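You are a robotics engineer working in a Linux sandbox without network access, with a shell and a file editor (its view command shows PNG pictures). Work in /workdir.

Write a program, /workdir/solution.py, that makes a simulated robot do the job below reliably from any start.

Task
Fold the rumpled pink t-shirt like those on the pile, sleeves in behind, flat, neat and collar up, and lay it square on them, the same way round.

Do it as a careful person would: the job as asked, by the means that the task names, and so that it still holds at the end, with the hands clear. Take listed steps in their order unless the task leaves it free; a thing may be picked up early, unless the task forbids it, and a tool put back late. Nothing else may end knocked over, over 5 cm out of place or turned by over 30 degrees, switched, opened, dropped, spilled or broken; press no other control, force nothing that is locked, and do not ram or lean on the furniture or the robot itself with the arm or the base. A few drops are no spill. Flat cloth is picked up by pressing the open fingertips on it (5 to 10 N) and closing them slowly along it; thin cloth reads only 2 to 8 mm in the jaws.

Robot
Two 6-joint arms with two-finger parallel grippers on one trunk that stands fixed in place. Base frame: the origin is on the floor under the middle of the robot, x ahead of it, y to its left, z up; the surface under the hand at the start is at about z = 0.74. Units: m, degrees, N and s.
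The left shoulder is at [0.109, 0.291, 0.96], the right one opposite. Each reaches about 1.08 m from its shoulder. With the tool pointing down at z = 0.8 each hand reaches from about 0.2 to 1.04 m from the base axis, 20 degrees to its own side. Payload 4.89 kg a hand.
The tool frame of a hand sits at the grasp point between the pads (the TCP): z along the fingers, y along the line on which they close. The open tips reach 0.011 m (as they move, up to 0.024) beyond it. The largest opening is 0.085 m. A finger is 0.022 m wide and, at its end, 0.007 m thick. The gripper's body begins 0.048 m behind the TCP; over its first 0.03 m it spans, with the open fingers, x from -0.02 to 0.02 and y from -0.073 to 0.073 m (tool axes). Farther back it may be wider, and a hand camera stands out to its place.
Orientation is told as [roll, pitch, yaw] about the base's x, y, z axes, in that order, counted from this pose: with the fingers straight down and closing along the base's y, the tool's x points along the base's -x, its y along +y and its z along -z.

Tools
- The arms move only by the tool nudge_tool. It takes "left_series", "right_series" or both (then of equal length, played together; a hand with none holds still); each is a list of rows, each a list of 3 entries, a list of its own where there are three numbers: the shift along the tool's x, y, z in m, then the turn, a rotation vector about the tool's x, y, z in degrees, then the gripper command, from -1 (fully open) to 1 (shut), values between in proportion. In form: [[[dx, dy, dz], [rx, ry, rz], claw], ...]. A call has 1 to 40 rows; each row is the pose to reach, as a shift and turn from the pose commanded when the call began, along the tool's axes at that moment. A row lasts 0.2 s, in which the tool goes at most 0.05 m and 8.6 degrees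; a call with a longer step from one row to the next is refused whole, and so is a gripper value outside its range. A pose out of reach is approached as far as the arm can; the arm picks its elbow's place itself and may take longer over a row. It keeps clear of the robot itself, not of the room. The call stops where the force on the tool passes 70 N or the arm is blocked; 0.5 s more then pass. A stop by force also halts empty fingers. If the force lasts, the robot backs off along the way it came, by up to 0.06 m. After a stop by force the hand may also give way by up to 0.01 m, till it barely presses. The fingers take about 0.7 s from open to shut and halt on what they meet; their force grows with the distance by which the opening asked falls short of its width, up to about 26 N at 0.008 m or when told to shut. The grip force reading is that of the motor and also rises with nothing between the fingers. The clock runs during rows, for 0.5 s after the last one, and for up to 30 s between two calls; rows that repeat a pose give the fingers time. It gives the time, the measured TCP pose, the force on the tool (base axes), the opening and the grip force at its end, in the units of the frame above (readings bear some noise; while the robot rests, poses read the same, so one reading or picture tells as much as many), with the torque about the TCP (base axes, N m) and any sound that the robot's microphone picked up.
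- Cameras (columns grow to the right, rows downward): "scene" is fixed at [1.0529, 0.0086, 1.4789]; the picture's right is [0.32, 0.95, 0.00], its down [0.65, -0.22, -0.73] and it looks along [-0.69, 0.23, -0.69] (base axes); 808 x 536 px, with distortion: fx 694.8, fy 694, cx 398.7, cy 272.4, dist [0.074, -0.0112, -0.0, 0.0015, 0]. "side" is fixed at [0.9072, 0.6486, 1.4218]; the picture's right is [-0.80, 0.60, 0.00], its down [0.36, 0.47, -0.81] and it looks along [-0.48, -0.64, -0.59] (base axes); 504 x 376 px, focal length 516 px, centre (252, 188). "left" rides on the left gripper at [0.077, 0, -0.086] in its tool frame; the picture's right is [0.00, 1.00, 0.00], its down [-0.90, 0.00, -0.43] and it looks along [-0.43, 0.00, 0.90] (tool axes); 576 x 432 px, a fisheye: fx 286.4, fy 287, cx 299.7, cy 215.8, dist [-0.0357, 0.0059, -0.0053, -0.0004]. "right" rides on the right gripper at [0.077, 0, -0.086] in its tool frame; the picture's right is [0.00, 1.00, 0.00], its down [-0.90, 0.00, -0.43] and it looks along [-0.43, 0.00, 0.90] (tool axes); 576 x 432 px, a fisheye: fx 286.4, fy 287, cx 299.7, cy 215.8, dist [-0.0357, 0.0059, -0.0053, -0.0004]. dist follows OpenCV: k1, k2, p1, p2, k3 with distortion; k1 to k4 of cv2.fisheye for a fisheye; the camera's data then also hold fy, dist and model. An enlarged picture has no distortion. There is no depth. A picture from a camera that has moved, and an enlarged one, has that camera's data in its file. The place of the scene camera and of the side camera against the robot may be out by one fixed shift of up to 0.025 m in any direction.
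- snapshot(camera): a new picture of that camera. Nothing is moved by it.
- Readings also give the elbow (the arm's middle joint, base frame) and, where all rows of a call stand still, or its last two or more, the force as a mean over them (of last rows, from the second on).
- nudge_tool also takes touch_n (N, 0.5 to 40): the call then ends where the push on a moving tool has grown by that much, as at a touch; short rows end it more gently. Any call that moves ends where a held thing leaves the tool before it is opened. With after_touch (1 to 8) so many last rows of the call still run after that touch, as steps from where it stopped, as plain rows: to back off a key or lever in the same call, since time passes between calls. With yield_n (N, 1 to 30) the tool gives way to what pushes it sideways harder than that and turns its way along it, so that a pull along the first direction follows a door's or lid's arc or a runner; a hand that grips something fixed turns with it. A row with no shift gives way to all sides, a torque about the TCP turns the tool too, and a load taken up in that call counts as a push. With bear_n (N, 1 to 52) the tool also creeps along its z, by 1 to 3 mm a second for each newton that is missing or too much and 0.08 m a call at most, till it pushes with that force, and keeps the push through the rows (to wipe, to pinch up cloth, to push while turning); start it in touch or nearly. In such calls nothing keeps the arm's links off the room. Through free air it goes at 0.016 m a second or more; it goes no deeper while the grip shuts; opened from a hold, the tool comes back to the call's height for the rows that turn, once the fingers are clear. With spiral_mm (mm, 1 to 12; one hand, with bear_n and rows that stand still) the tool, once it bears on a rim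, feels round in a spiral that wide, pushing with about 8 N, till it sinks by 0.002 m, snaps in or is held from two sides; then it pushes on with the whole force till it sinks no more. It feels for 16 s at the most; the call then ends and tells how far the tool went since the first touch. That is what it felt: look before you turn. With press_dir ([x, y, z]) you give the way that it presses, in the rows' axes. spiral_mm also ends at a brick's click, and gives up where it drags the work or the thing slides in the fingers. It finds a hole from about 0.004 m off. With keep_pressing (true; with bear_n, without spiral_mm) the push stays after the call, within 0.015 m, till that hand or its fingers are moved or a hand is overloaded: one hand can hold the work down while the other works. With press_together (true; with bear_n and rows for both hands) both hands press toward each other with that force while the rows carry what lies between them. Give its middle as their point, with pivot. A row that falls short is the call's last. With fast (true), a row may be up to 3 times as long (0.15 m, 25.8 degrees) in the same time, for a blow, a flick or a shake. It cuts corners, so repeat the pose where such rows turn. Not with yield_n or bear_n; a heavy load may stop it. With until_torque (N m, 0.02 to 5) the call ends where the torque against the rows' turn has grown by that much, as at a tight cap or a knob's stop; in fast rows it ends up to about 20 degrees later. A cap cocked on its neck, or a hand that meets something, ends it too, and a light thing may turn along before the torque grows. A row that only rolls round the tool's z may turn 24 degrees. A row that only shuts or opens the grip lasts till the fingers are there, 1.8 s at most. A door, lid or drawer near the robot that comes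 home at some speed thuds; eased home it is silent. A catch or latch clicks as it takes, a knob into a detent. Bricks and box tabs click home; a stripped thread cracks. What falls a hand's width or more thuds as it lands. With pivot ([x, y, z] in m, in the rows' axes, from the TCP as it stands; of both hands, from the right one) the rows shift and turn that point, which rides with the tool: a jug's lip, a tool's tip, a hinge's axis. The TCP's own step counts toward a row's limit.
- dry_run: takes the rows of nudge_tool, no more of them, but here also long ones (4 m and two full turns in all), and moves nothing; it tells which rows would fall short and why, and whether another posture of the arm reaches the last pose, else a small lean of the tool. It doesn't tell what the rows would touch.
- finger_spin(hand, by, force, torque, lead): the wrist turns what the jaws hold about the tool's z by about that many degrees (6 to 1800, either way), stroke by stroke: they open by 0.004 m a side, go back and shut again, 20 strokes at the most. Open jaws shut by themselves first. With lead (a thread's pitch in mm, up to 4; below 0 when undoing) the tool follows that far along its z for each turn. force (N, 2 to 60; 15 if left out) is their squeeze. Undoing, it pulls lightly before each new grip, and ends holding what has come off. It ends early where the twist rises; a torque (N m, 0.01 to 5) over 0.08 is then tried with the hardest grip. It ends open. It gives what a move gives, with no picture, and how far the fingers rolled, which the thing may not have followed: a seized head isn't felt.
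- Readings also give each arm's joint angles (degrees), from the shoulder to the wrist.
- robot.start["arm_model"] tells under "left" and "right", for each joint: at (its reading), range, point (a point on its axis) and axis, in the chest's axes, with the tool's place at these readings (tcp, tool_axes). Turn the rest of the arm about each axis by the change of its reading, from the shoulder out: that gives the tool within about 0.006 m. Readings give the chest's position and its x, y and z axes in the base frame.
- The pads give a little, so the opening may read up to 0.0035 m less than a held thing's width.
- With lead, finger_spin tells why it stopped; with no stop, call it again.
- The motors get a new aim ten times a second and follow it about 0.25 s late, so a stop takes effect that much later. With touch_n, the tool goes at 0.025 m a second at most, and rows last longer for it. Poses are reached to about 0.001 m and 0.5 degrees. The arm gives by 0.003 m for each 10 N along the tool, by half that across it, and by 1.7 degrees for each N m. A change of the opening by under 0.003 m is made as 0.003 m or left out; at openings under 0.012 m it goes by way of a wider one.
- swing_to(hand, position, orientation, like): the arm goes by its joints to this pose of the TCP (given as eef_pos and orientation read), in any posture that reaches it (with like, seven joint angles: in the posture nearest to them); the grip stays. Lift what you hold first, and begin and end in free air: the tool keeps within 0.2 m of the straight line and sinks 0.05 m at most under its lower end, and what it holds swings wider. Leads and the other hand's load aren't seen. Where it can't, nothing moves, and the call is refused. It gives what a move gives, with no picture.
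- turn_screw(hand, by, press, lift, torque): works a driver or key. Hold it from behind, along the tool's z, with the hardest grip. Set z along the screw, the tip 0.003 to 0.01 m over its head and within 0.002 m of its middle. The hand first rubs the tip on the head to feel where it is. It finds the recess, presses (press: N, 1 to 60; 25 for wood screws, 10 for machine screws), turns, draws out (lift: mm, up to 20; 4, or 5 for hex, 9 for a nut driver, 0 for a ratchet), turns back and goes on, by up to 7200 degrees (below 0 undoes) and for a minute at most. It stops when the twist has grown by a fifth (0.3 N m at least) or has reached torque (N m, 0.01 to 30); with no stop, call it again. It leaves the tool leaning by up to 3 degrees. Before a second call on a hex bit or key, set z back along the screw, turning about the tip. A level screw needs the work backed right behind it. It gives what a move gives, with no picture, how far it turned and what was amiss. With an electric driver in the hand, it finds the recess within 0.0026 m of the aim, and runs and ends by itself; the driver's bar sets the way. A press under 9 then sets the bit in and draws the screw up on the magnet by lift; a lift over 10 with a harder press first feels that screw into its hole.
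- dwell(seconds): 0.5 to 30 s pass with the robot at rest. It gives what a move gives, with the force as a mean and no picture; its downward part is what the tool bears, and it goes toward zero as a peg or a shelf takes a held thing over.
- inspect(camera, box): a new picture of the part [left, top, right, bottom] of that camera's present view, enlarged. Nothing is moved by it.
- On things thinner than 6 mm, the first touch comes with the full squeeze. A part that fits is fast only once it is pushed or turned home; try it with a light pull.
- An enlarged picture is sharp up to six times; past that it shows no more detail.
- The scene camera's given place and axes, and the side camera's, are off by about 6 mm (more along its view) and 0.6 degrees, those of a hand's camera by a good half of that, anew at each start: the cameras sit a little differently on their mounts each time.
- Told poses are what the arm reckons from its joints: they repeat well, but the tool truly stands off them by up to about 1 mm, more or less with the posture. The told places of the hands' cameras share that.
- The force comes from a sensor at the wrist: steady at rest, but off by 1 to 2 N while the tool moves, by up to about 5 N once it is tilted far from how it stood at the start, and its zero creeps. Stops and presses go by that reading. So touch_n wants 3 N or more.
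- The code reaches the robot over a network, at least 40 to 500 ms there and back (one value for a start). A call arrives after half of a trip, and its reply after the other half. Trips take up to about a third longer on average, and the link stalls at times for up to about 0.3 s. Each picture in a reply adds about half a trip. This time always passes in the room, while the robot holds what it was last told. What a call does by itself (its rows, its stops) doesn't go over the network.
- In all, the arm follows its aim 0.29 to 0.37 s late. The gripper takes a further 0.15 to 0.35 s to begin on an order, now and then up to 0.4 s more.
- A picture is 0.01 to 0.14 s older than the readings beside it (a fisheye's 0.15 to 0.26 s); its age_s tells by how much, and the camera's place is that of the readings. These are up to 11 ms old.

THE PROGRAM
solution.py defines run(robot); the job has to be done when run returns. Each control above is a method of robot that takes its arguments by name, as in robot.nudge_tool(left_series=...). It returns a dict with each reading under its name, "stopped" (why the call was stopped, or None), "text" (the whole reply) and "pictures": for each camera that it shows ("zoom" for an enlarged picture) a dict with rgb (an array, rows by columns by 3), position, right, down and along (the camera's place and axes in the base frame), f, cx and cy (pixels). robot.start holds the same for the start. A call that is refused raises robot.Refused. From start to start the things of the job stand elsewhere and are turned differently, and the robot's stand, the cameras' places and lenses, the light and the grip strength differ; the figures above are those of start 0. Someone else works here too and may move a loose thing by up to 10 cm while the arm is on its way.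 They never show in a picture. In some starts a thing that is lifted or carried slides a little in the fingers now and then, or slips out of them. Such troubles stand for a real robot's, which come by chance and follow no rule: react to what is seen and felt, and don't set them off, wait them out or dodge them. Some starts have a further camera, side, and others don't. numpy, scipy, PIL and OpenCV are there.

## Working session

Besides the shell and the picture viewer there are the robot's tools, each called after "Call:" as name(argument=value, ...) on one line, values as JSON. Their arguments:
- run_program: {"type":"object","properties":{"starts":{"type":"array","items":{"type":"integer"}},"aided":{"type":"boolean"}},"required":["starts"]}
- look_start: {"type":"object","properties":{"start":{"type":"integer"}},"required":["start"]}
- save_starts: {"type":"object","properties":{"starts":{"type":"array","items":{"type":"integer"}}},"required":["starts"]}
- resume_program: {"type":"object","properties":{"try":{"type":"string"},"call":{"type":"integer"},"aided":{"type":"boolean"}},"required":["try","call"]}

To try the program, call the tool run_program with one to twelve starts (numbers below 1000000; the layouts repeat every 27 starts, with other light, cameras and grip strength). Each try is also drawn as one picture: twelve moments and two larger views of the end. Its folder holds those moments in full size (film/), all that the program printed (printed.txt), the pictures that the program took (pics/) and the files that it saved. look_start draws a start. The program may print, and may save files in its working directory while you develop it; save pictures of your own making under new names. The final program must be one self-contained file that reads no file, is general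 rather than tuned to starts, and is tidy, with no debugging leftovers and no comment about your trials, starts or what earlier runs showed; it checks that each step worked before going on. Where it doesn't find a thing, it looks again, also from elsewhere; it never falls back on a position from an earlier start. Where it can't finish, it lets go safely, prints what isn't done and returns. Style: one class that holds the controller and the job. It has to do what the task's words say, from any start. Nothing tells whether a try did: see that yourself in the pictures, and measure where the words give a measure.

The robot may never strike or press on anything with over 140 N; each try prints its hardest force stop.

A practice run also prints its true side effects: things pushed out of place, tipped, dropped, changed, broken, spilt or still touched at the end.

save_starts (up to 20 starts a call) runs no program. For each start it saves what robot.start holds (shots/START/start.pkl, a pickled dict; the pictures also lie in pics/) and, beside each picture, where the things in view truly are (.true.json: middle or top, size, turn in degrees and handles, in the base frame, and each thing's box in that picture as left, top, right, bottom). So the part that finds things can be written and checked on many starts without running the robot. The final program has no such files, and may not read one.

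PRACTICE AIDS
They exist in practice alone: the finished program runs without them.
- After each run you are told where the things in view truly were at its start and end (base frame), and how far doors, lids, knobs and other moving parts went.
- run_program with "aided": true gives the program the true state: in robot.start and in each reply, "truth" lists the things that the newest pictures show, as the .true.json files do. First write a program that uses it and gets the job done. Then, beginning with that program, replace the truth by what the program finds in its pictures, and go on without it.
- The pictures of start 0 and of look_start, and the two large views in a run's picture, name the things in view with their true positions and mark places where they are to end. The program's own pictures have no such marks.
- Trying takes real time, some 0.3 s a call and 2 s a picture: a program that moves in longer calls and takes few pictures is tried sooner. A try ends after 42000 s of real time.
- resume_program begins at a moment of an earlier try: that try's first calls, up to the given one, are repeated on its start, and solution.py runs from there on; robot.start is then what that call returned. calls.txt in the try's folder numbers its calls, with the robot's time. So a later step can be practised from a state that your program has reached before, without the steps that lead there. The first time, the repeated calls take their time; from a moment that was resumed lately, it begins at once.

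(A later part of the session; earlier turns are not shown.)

```bash
cd /workdir; ls; ls dev runs; cat mk.sh; wc -l dev/*.py
```

```text
dev
mk.sh
pics
runs
shots
solution.py
start0
dev:
core.py
e1.py
e2.py
e3.py
fake.py
fake2.py
fit.py
geo.py
hi.py
ids.txt
lib.py
mont.py
t1.py
t2.py
t3.py

runs:
003_start0
004_start0
004_start2
004_start22
004_start25
004_start3
004_start5
#!/bin/bash
cd /workdir; (cat dev/core.py; echo -n "IDS = "; cat dev/ids.txt; cat "$@") > solution.py
  359 dev/core.py
   16 dev/e1.py
  134 dev/e2.py
  471 dev/e3.py
   32 dev/fake.py
   29 dev/fake2.py
  117 dev/fit.py
   21 dev/geo.py
   12 dev/hi.py
   71 dev/lib.py
   16 dev/mont.py
   33 dev/t1.py
    9 dev/t2.py
   27 dev/t3.py
 1347 total
```

```bash
cd /workdir; cat dev/core.py
```

```text
import time
import pickle


def note(*a, **k):
    with open("log.txt", "a") as f:
        print(*a, file=f)


import cv2
import numpy as np
from scipy import ndimage
from scipy.spatial.transform import Rotation

HANDS = ("left", "right")
OTHER = {"left": "right", "right": "left"}
SIDE = {"left": 1.0, "right": -1.0}
UP = np.array([0.0, 0.0, 1.0])
DOWN = np.diag([-1.0, 1.0, -1.0])
CAMERA = np.array([0.077, 0.0, -0.086])
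OPEN = 0.085


def unit(v):
    v = np.asarray(v, float)
    return v / max(np.linalg.norm(v), 1e-9)


def along(angle):
    return np.array([np.cos(np.radians(angle)), np.sin(np.radians(angle))])


def bearing(v):
    return float(np.degrees(np.arctan2(v[1], v[0])))


def wrap(angle, period=360.0):
    return (angle + period / 2) % period - period / 2


def at(xy, height):
    return np.array([xy[0], xy[1], height], float)


def turn(axis, angle):
    return Rotation.from_rotvec(unit(axis) * angle, degrees=True).as_matrix()


def attitude(yaw, lean=0.0, toward=None):
    """Tool axes: fingers down, turned by yaw, then their tips swung by `lean` toward a bearing."""
    d = along(yaw if toward is None else toward)
    return turn([d[1], -d[0], 0.0], lean) @ turn(UP, yaw) @ DOWN


def tip_length(opening):
    """How far the fingertips stand out beyond the TCP at this opening."""
    s = opening / 0.114 - 0.1045
    return 0.011 + 0.057 * (np.sqrt(1 - s * s) - 0.766)


def project(pic, points):
    d = np.asarray(points, float) - pic["position"]
    x, y, z = d @ pic["right"], d @ pic["down"], d @ pic["along"]
    if pic.get("model") == "fisheye":
        k = pic["dist"]
        r = np.maximum(np.hypot(x, y), 1e-9)
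        t = np.arctan2(r, z)
        q = t * t
        s = t * (1 + q * (k[0] + q * (k[1] + q * (k[2] + q * k[3])))) / r
        u, v, ok = x * s, y * s, t < 1.0
    else:
        ok = z > 0.02
        u, v = x / np.where(ok, z, 1.0), y / np.where(ok, z, 1.0)
    u = u * pic["f"] + pic["cx"]
    v = v * pic.get("fy", pic["f"]) + pic["cy"]
    rows, cols = pic["rgb"].shape[:2]
    return u, v, ok & (u > 1) & (v > 1) & (u < cols - 2) & (v < rows - 2)


def sample(pic, points):
    u, v, ok = project(pic, points)
    rgb = cv2.remap(pic["rgb"], u.astype("f4"), v.astype("f4"), cv2.INTER_LINEAR)
    rgb[~ok] = 0
    return rgb, ok


def colours(rgb):
    """Masks of table blue, shirt pink and white."""
    r, g, b = np.moveaxis(cv2.GaussianBlur(rgb.astype("f4"), (0, 0), 0.7), -1, 0)
    blue = (b - r > 0.05 * b + 2) & (g > r) & (b > 60) & (r > 0.35 * b)
    pink = (r > 70) & (g > 0.3 * r) & (b > 0.86 * g) & (r > b) & ((r - g > 0.22 * r) | ((r > 200) & (r - g > 12) & (b > g - 8)))
    white = (np.minimum(np.minimum(r, g), b) > 185) & ~blue & ~pink & (b > g - 22)
    return blue, pink, white


def disc(radius):
    return cv2.getStructuringElement(cv2.MORPH_ELLIPSE, (2 * radius + 1, 2 * radius + 1))


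def opened(mask, radius):
    return cv2.morphologyEx(mask.astype("u1"), cv2.MORPH_OPEN, disc(radius)) > 0


def closed(mask, radius):
    return cv2.morphologyEx(mask.astype("u1"), cv2.MORPH_CLOSE, disc(radius)) > 0


def grown(mask, radius):
    return cv2.dilate(mask.astype("u1"), disc(radius)) > 0


def blobs(mask, least=1):
    labels, n = ndimage.label(mask)
    sizes = np.bincount(labels.ravel())[1:]
    return [labels == i + 1 for i in np.argsort(-sizes) if sizes[i] >= least]


class Grid:
    def __init__(self, low, high, cell):
        self.low, self.cell = np.asarray(low, float), cell
        self.shape = tuple(np.ceil((np.asarray(high) - self.low) / cell).astype(int))
        self.xy = self.low + cell * np.moveaxis(np.indices(self.shape), 0, -1)

    def points(self, height):
        return np.dstack([self.xy, np.full(self.shape, height)])

    def index(self, xy):
        return (np.asarray(xy) - self.low) / self.cell

    def fill(self, polygon):
        mask = np.zeros(self.shape, "u1")
        cv2.fillPoly(mask, [np.round(self.index(polygon)[:, ::-1] * 16).astype("i4")], 1, shift=4)
        return mask > 0


class Core:
    def __init__(self, robot):
        self.robot = robot
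        self.state = robot.start
        self.origin = np.array([0.0, 0.0, 0.74])
        self.axes = np.eye(3)
        self.grip = {h: OPEN if self.width(h) > 0.08 else 0.0 if self.width(h) < 0.015 else self.width(h) for h in HANDS}
        self.level = dict.fromkeys(HANDS, 0.0)
        self.t0 = time.time()
        self.saved = 0

    def local(self, p):
        return self.axes.T @ (np.asarray(p, float) - self.origin)

    def pos(self, hand):
        return self.local(self.state[hand + "_eef_pos"])

    def rot(self, hand):
        return self.axes.T @ Rotation.from_euler("xyz", self.state[hand + "_orientation"], degrees=True).as_matrix() @ DOWN

    def width(self, hand):
        return self.state[hand + "_grip_width"]

    def force(self, hand):
        return self.axes.T @ np.asarray(self.state[hand + "_force"], float)

    def shoulder(self, hand):
        return self.local(np.add(self.state["chest position"], [0.06, 0.42 * SIDE[hand], 0.0]))

    def heading(self, hand, xy):
        w = np.asarray(xy)[:2] - self.shoulder(hand)[:2]
        return bearing(w) + SIDE[hand] * np.degrees(np.arcsin(min(1.0, 0.134 / np.linalg.norm(w))))

    def slack(self, hand, p, R):
        """How much reach the arm has to spare at this pose; below zero it is out of reach."""
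        wrist = p - 0.242 * R[:, 2]
        e = at(along(self.heading(hand, wrist)), 0.0)
        a = np.cross(R[:, 2], np.cross(UP, e))
        if np.linalg.norm(a) < 0.35:
            return -1.0
        a = unit(a)
        if abs(np.arctan2(R[:, 1] @ a, -R[:, 0] @ a)) > np.radians(168):
            return -1.0
        c = wrist - 0.1 * a - self.shoulder(hand)
        span = np.hypot(c @ e, c[2])
        return min(0.812 - span, span - 0.16)

    def log(self, tag):
        s = "%-9s t=%.1f real=%.0f" % (tag, self.state["clock"], time.time() - self.t0)
        for h in HANDS:
            s += " | %s %s F%s w%.4f g%.0f" % (h[0], np.round(self.pos(h), 3).tolist(), np.round(self.force(h), 1).tolist(), self.width(h), self.state[h + "_grasp_force"])
        note(s, (self.state["stopped"] or "")[:70], flush=True)

    def move(self, ways, speed=0.22, tag="", **options):
        """Take each hand through its waypoints (position, axes, opening, least rows); None keeps a value."""
        fast = speed > 0.24
        now = {h: (self.pos(h), self.rot(h), self.grip[h]) for h in ways}
        paths = {h: [] for h in ways}
        for k in range(max(map(len, ways.values()))):
            goal, n = {}, 1
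            for h, way in ways.items():
                given = (tuple(way[k] if k < len(way) else ()) + (None,) * 4)[:4]
                p, R, w = (a if b is None else b for a, b in zip(now[h], given))
                spin = Rotation.from_matrix(now[h][1].T @ R).as_rotvec()
                goal[h] = (p, R, w, spin)
                n = max(n, given[3] or 1, np.linalg.norm(p - now[h][0]) / (0.2 * speed), np.degrees(np.linalg.norm(spin)) / (18.0 if fast else 8.0))
            n = int(np.ceil(n - 1e-6))
            for h, (p, R, w, spin) in goal.items():
                p0, R0, w0 = now[h]
                for s in np.arange(1, n + 1) / n:
                    paths[h].append((p0 + s * (p - p0), R0 @ Rotation.from_rotvec(s * spin).as_matrix(), w0 + s * (w - w0)))
                now[h] = (p, R, w)
        count = len(next(iter(paths.values())))
        if fast:
            options["fast"] = True
        for first in range(0, count, 40):
            series = {}
            for h, path in paths.items():
                p0, R0 = self.pos(h), self.rot(h)
                series[h + "_series"] = [[(R0.T @ (p - p0)).tolist(), Rotation.from_matrix(R0.T @ R).as_rotvec(degrees=True).tolist(),
                                          float(np.clip(1 - 2 * w / OPEN, -1, 1))] for p, R, w in path[first:first + 40]]
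                self.grip[h] = path[first:first + 40][-1][2]
            self.state = self.robot.nudge_tool(**series, **options)
            self.log(tag)
            off = max(np.linalg.norm(self.pos(h) - path[first:first + 40][-1][0]) for h, path in paths.items())
            if off > 0.012 and not options.get("touch_n"):
                note("   SHORT %.3f" % off, [l for l in self.state["text"].split("\n") if (":" not in l[:28] or "stopped" in l) and "joints allow" not in l])
            if self.state["stopped"] or off > 0.03:
                return False
        return True

    def picture(self, camera, box=None):
        if box is None:
            pic = self.robot.snapshot(camera=camera)["pictures"][camera]
        else:
            pic = self.robot.inspect(camera=camera, box=box)["pictures"]["zoom"]
        return self.localised(pic)

    def localised(self, pic):
        pic = dict(pic, position=self.local(pic["position"]))
        for k in ("right", "down", "along"):
            pic[k] = self.axes.T @ np.asarray(pic[k], float)
        return pic

    def survey(self):
        self.move({h: [(np.array([0.42, 0.28 * SIDE[h] + 0.04, 0.54]), attitude(0, 3), OPEN)] for h in HANDS}, speed=0.35, tag="survey")
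        pics = [self.picture(h) for h in HANDS]
        return self.read_table(pics)

    def read_table(self, pics):
        grid = Grid([0.1, -0.9], [1.25, 0.95], 0.004)
        views = [colours(sample(p, grid.points(0.0))[0]) for p in pics]
        blue = opened(np.any([v[0] for v in views], 0), 2)
        table = blobs(blue)[0]
        hull = grid.fill(cv2.convexHull(grid.xy[table].astype("f4"))[:, 0])
        raised = [colours(sample(p, grid.points(0.03))[0]) for p in pics]
        pink = np.any([v[1] for v in raised], 0) & ~np.any([v[0] for v in raised], 0) & hull
        white = np.any([v[2] for v in raised], 0) & ~np.any([v[0] for v in raised], 0) & hull
        fabric = opened(ndimage.binary_fill_holes(closed(pink, 1) | (white & grown(opened(pink, 2), 8))), 3)
        for radius in range(8, 20):
            cores = blobs(opened(fabric, radius), 600)[:2]
            if len(cores) == 2:
                break
        gaps = [ndimage.distance_transform_edt(~m) for m in cores]
        things = [fabric & (gaps[i] < np.minimum(gaps[1 - i], 0.45 * radius)) for i in (0, 1)]
        things.sort(key=lambda m: m.sum() ** 2 / np.prod(cv2.minAreaRect(np.argwhere(m).astype("f4"))[1]))
        heap, pile = (grid.xy[m].mean(0) for m in things)
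        rim = grid.xy[grown(table, 1) & ~table & ~cv2.erode(hull.astype("u1"), disc(3)).astype(bool)]
        def sharpness(a):
            return sum((np.bincount(np.round((rim @ along(a + q) + 2) / 0.004).astype(int)) ** 2).sum() for q in (0, 90))
        angle = max(np.arange(0, 90, 0.5), key=sharpness)
        angle = bearing(pile - heap) - 90 + wrap(angle - bearing(pile - heap), 90)
        R = turn(UP, angle)
        uv = grid.xy[table] @ R[:2, :2]
        heap, pile = heap @ R[:2, :2], pile @ R[:2, :2]
        near = np.percentile(uv[abs(uv[:, 1] - heap[1]) < 0.2, 0], 0.1)
        right = np.percentile(uv[abs(uv[:, 0] - heap[0]) < 0.2, 1], 0.1)
        corner = np.array([near, right])
        self.origin = self.origin + R @ at(corner, 0.0)
        self.axes = R
        self.heap, self.pile = heap - corner, pile - corner
        outline = cv2.convexHull((grid.xy[things[1]] @ R[:2, :2] - corner).astype("f4"))[:, 0]
        self.pile_outline = outline
        self.bare = grid.xy[cv2.erode((table & ~pink).astype("u1"), disc(16)) > 0][::7] @ R[:2, :2] - corner
        self.span = float(outline[:, 1].min())
        self.grid = Grid([-0.08, -0.08], [0.78, 0.86], 0.002)
        note("table", np.round(self.origin, 3), angle, "heap", np.round(self.heap, 3), "pile", np.round(self.pile, 3), "span %.3f" % self.span)

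    def cloth(self, pics, height=0.004):
        """Top view and mask of the loose shirt."""
        g = self.grid
        seen = [sample(p, g.points(height)) for p in pics]
        views = [colours(s[0]) for s in seen]
        blue, pink, white = (np.any([v[i] for v in views], 0) for i in range(3))
        on_table = (g.xy > 0.002).all(-1)
        fabric = ndimage.binary_fill_holes(opened(closed((pink | (white & on_table)) & ~blue, 2), 2))
        pile = g.fill(self.pile_outline)
        for p in pics:
            eye = p["position"]
            pile |= g.fill(eye[:2] + (self.pile_outline - eye[:2]) * (eye[2] - height) / (eye[2] - 0.05)) & (g.xy[..., 1] > self.pile_outline[:, 1].min())
        self.fabric = fabric
        parts = blobs(opened(fabric & ~grown(pile, 5), 3), 300)[:4]
        mask = max(parts, key=lambda m: (m & pink).sum()) if parts else np.zeros(g.shape, bool)
        mask = grown(mask, 3) & fabric
        self.white = mask & np.any([v[2] for v in views], 0) & ~pink
        return mask, [s[0] for s in seen]

    def truth(self):
        for t in self.state.get("truth", []):
            if t["name"] == "pink t-shirt":
                return np.array([self.local(p) for p in t["own_corners"] + [t["neck"]]]), t["lies_open"]
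        return None, None

    def keep(self, tag, pics, mask=None, rgbs=(), marks=()):
        keys, lies = self.truth()
        note("  keep", self.saved, tag, lies, None if keys is None else np.round(keys, 3).tolist(), flush=True)
        pickle.dump(dict(pics=pics, keys=keys, lies=lies, tag=tag, origin=self.origin, axes=self.axes, pile=self.pile_outline,
                         hands={h: (self.pos(h), self.rot(h), self.width(h)) for h in HANDS}), open("k%02d_%s.pkl" % (self.saved, tag), "wb"))
        if mask is not None:
            out = []
            for rgb in rgbs:
                im = rgb.copy()
                im[grown(mask, 1) & ~mask] = (0, 255, 0)
                for m in marks:
                    cv2.circle(im, tuple(int(c) for c in self.grid.index(m[:2])[::-1]), 4, (0, 0, 0), -1)
                if keys is not None:
                    for k, c in zip(keys, [(255, 0, 0), (255, 128, 0), (0, 0, 255), (0, 200, 255), (255, 255, 0)]):
                        cv2.circle(im, tuple(int(c) for c in self.grid.index(k[:2])[::-1]), 3, c, -1)
                out.append(im[::-1, ::-1])
            cv2.imwrite("k%02d_%s.jpg" % (self.saved, tag), np.hstack(out)[..., ::-1])
        self.saved += 1

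    def eye(self, hand, place, target, yaw=None, ahead=10.0):
        """Tool pose that puts the hand's camera at `place`, with `target` in the clear part of its picture."""
        d = np.asarray(target, float) - place
        yaw = bearing(d) if yaw is None else yaw
        R = attitude(yaw, np.degrees(np.arctan2(d[:2] @ along(yaw), -d[2])) - ahead)
        return place - R @ CAMERA, R

    def overlook(self, hand, target, height=0.55, aside=0.2):
        """The nearest thing to a straight-down view of target that the arm reaches."""
        yaw = 0.5 * bearing(self.axes[0, :2]) - 8 * SIDE[hand]
        for back in np.arange(0.04, 0.6, 0.02):
            place = at(target - back * along(yaw) + aside * SIDE[hand] * along(yaw + 90), height)
            p, R = self.eye(hand, place, at(target, 0.0), yaw, 10.0)
            if self.slack(hand, p, R) > 0.015:
                break
        return p, R

    def reachable(self, hand, p, yaw, margin=0.015, most=75):
        """Tool axes with this yaw and the least outward lean with which the arm reaches p."""
        toward = bearing(p[:2] - self.shoulder(hand)[:2])
        leans = [attitude(yaw, lean, toward) for lean in range(0, most + 1, 3)]
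        return next((R for R in leans if self.slack(hand, p, R) > margin), max(leans, key=lambda R: self.slack(hand, p, R)))

    def feel_table(self, spots):
        for h, xy in spots.items():
            R = attitude(self.heading(h, xy))
            p = self.pos(h)
            self.move({h: [(at(xy, 0.2), R, 0.05), (at(xy, 0.04),)]}, speed=0.35, tag="feel")
            self.move({h: [(at(xy, 0.0),)]}, speed=0.02, touch_n=5, tag="feel")
            self.level[h] = self.pos(h)[2] + 0.0003 * self.force(h)[2] - tip_length(0.05)
            note("level", h, self.level[h])
            self.move({h: [(at(xy, 0.2),), (p, attitude(bearing(self.axes[0, :2])), OPEN)]}, speed=0.35, tag="feel")
```

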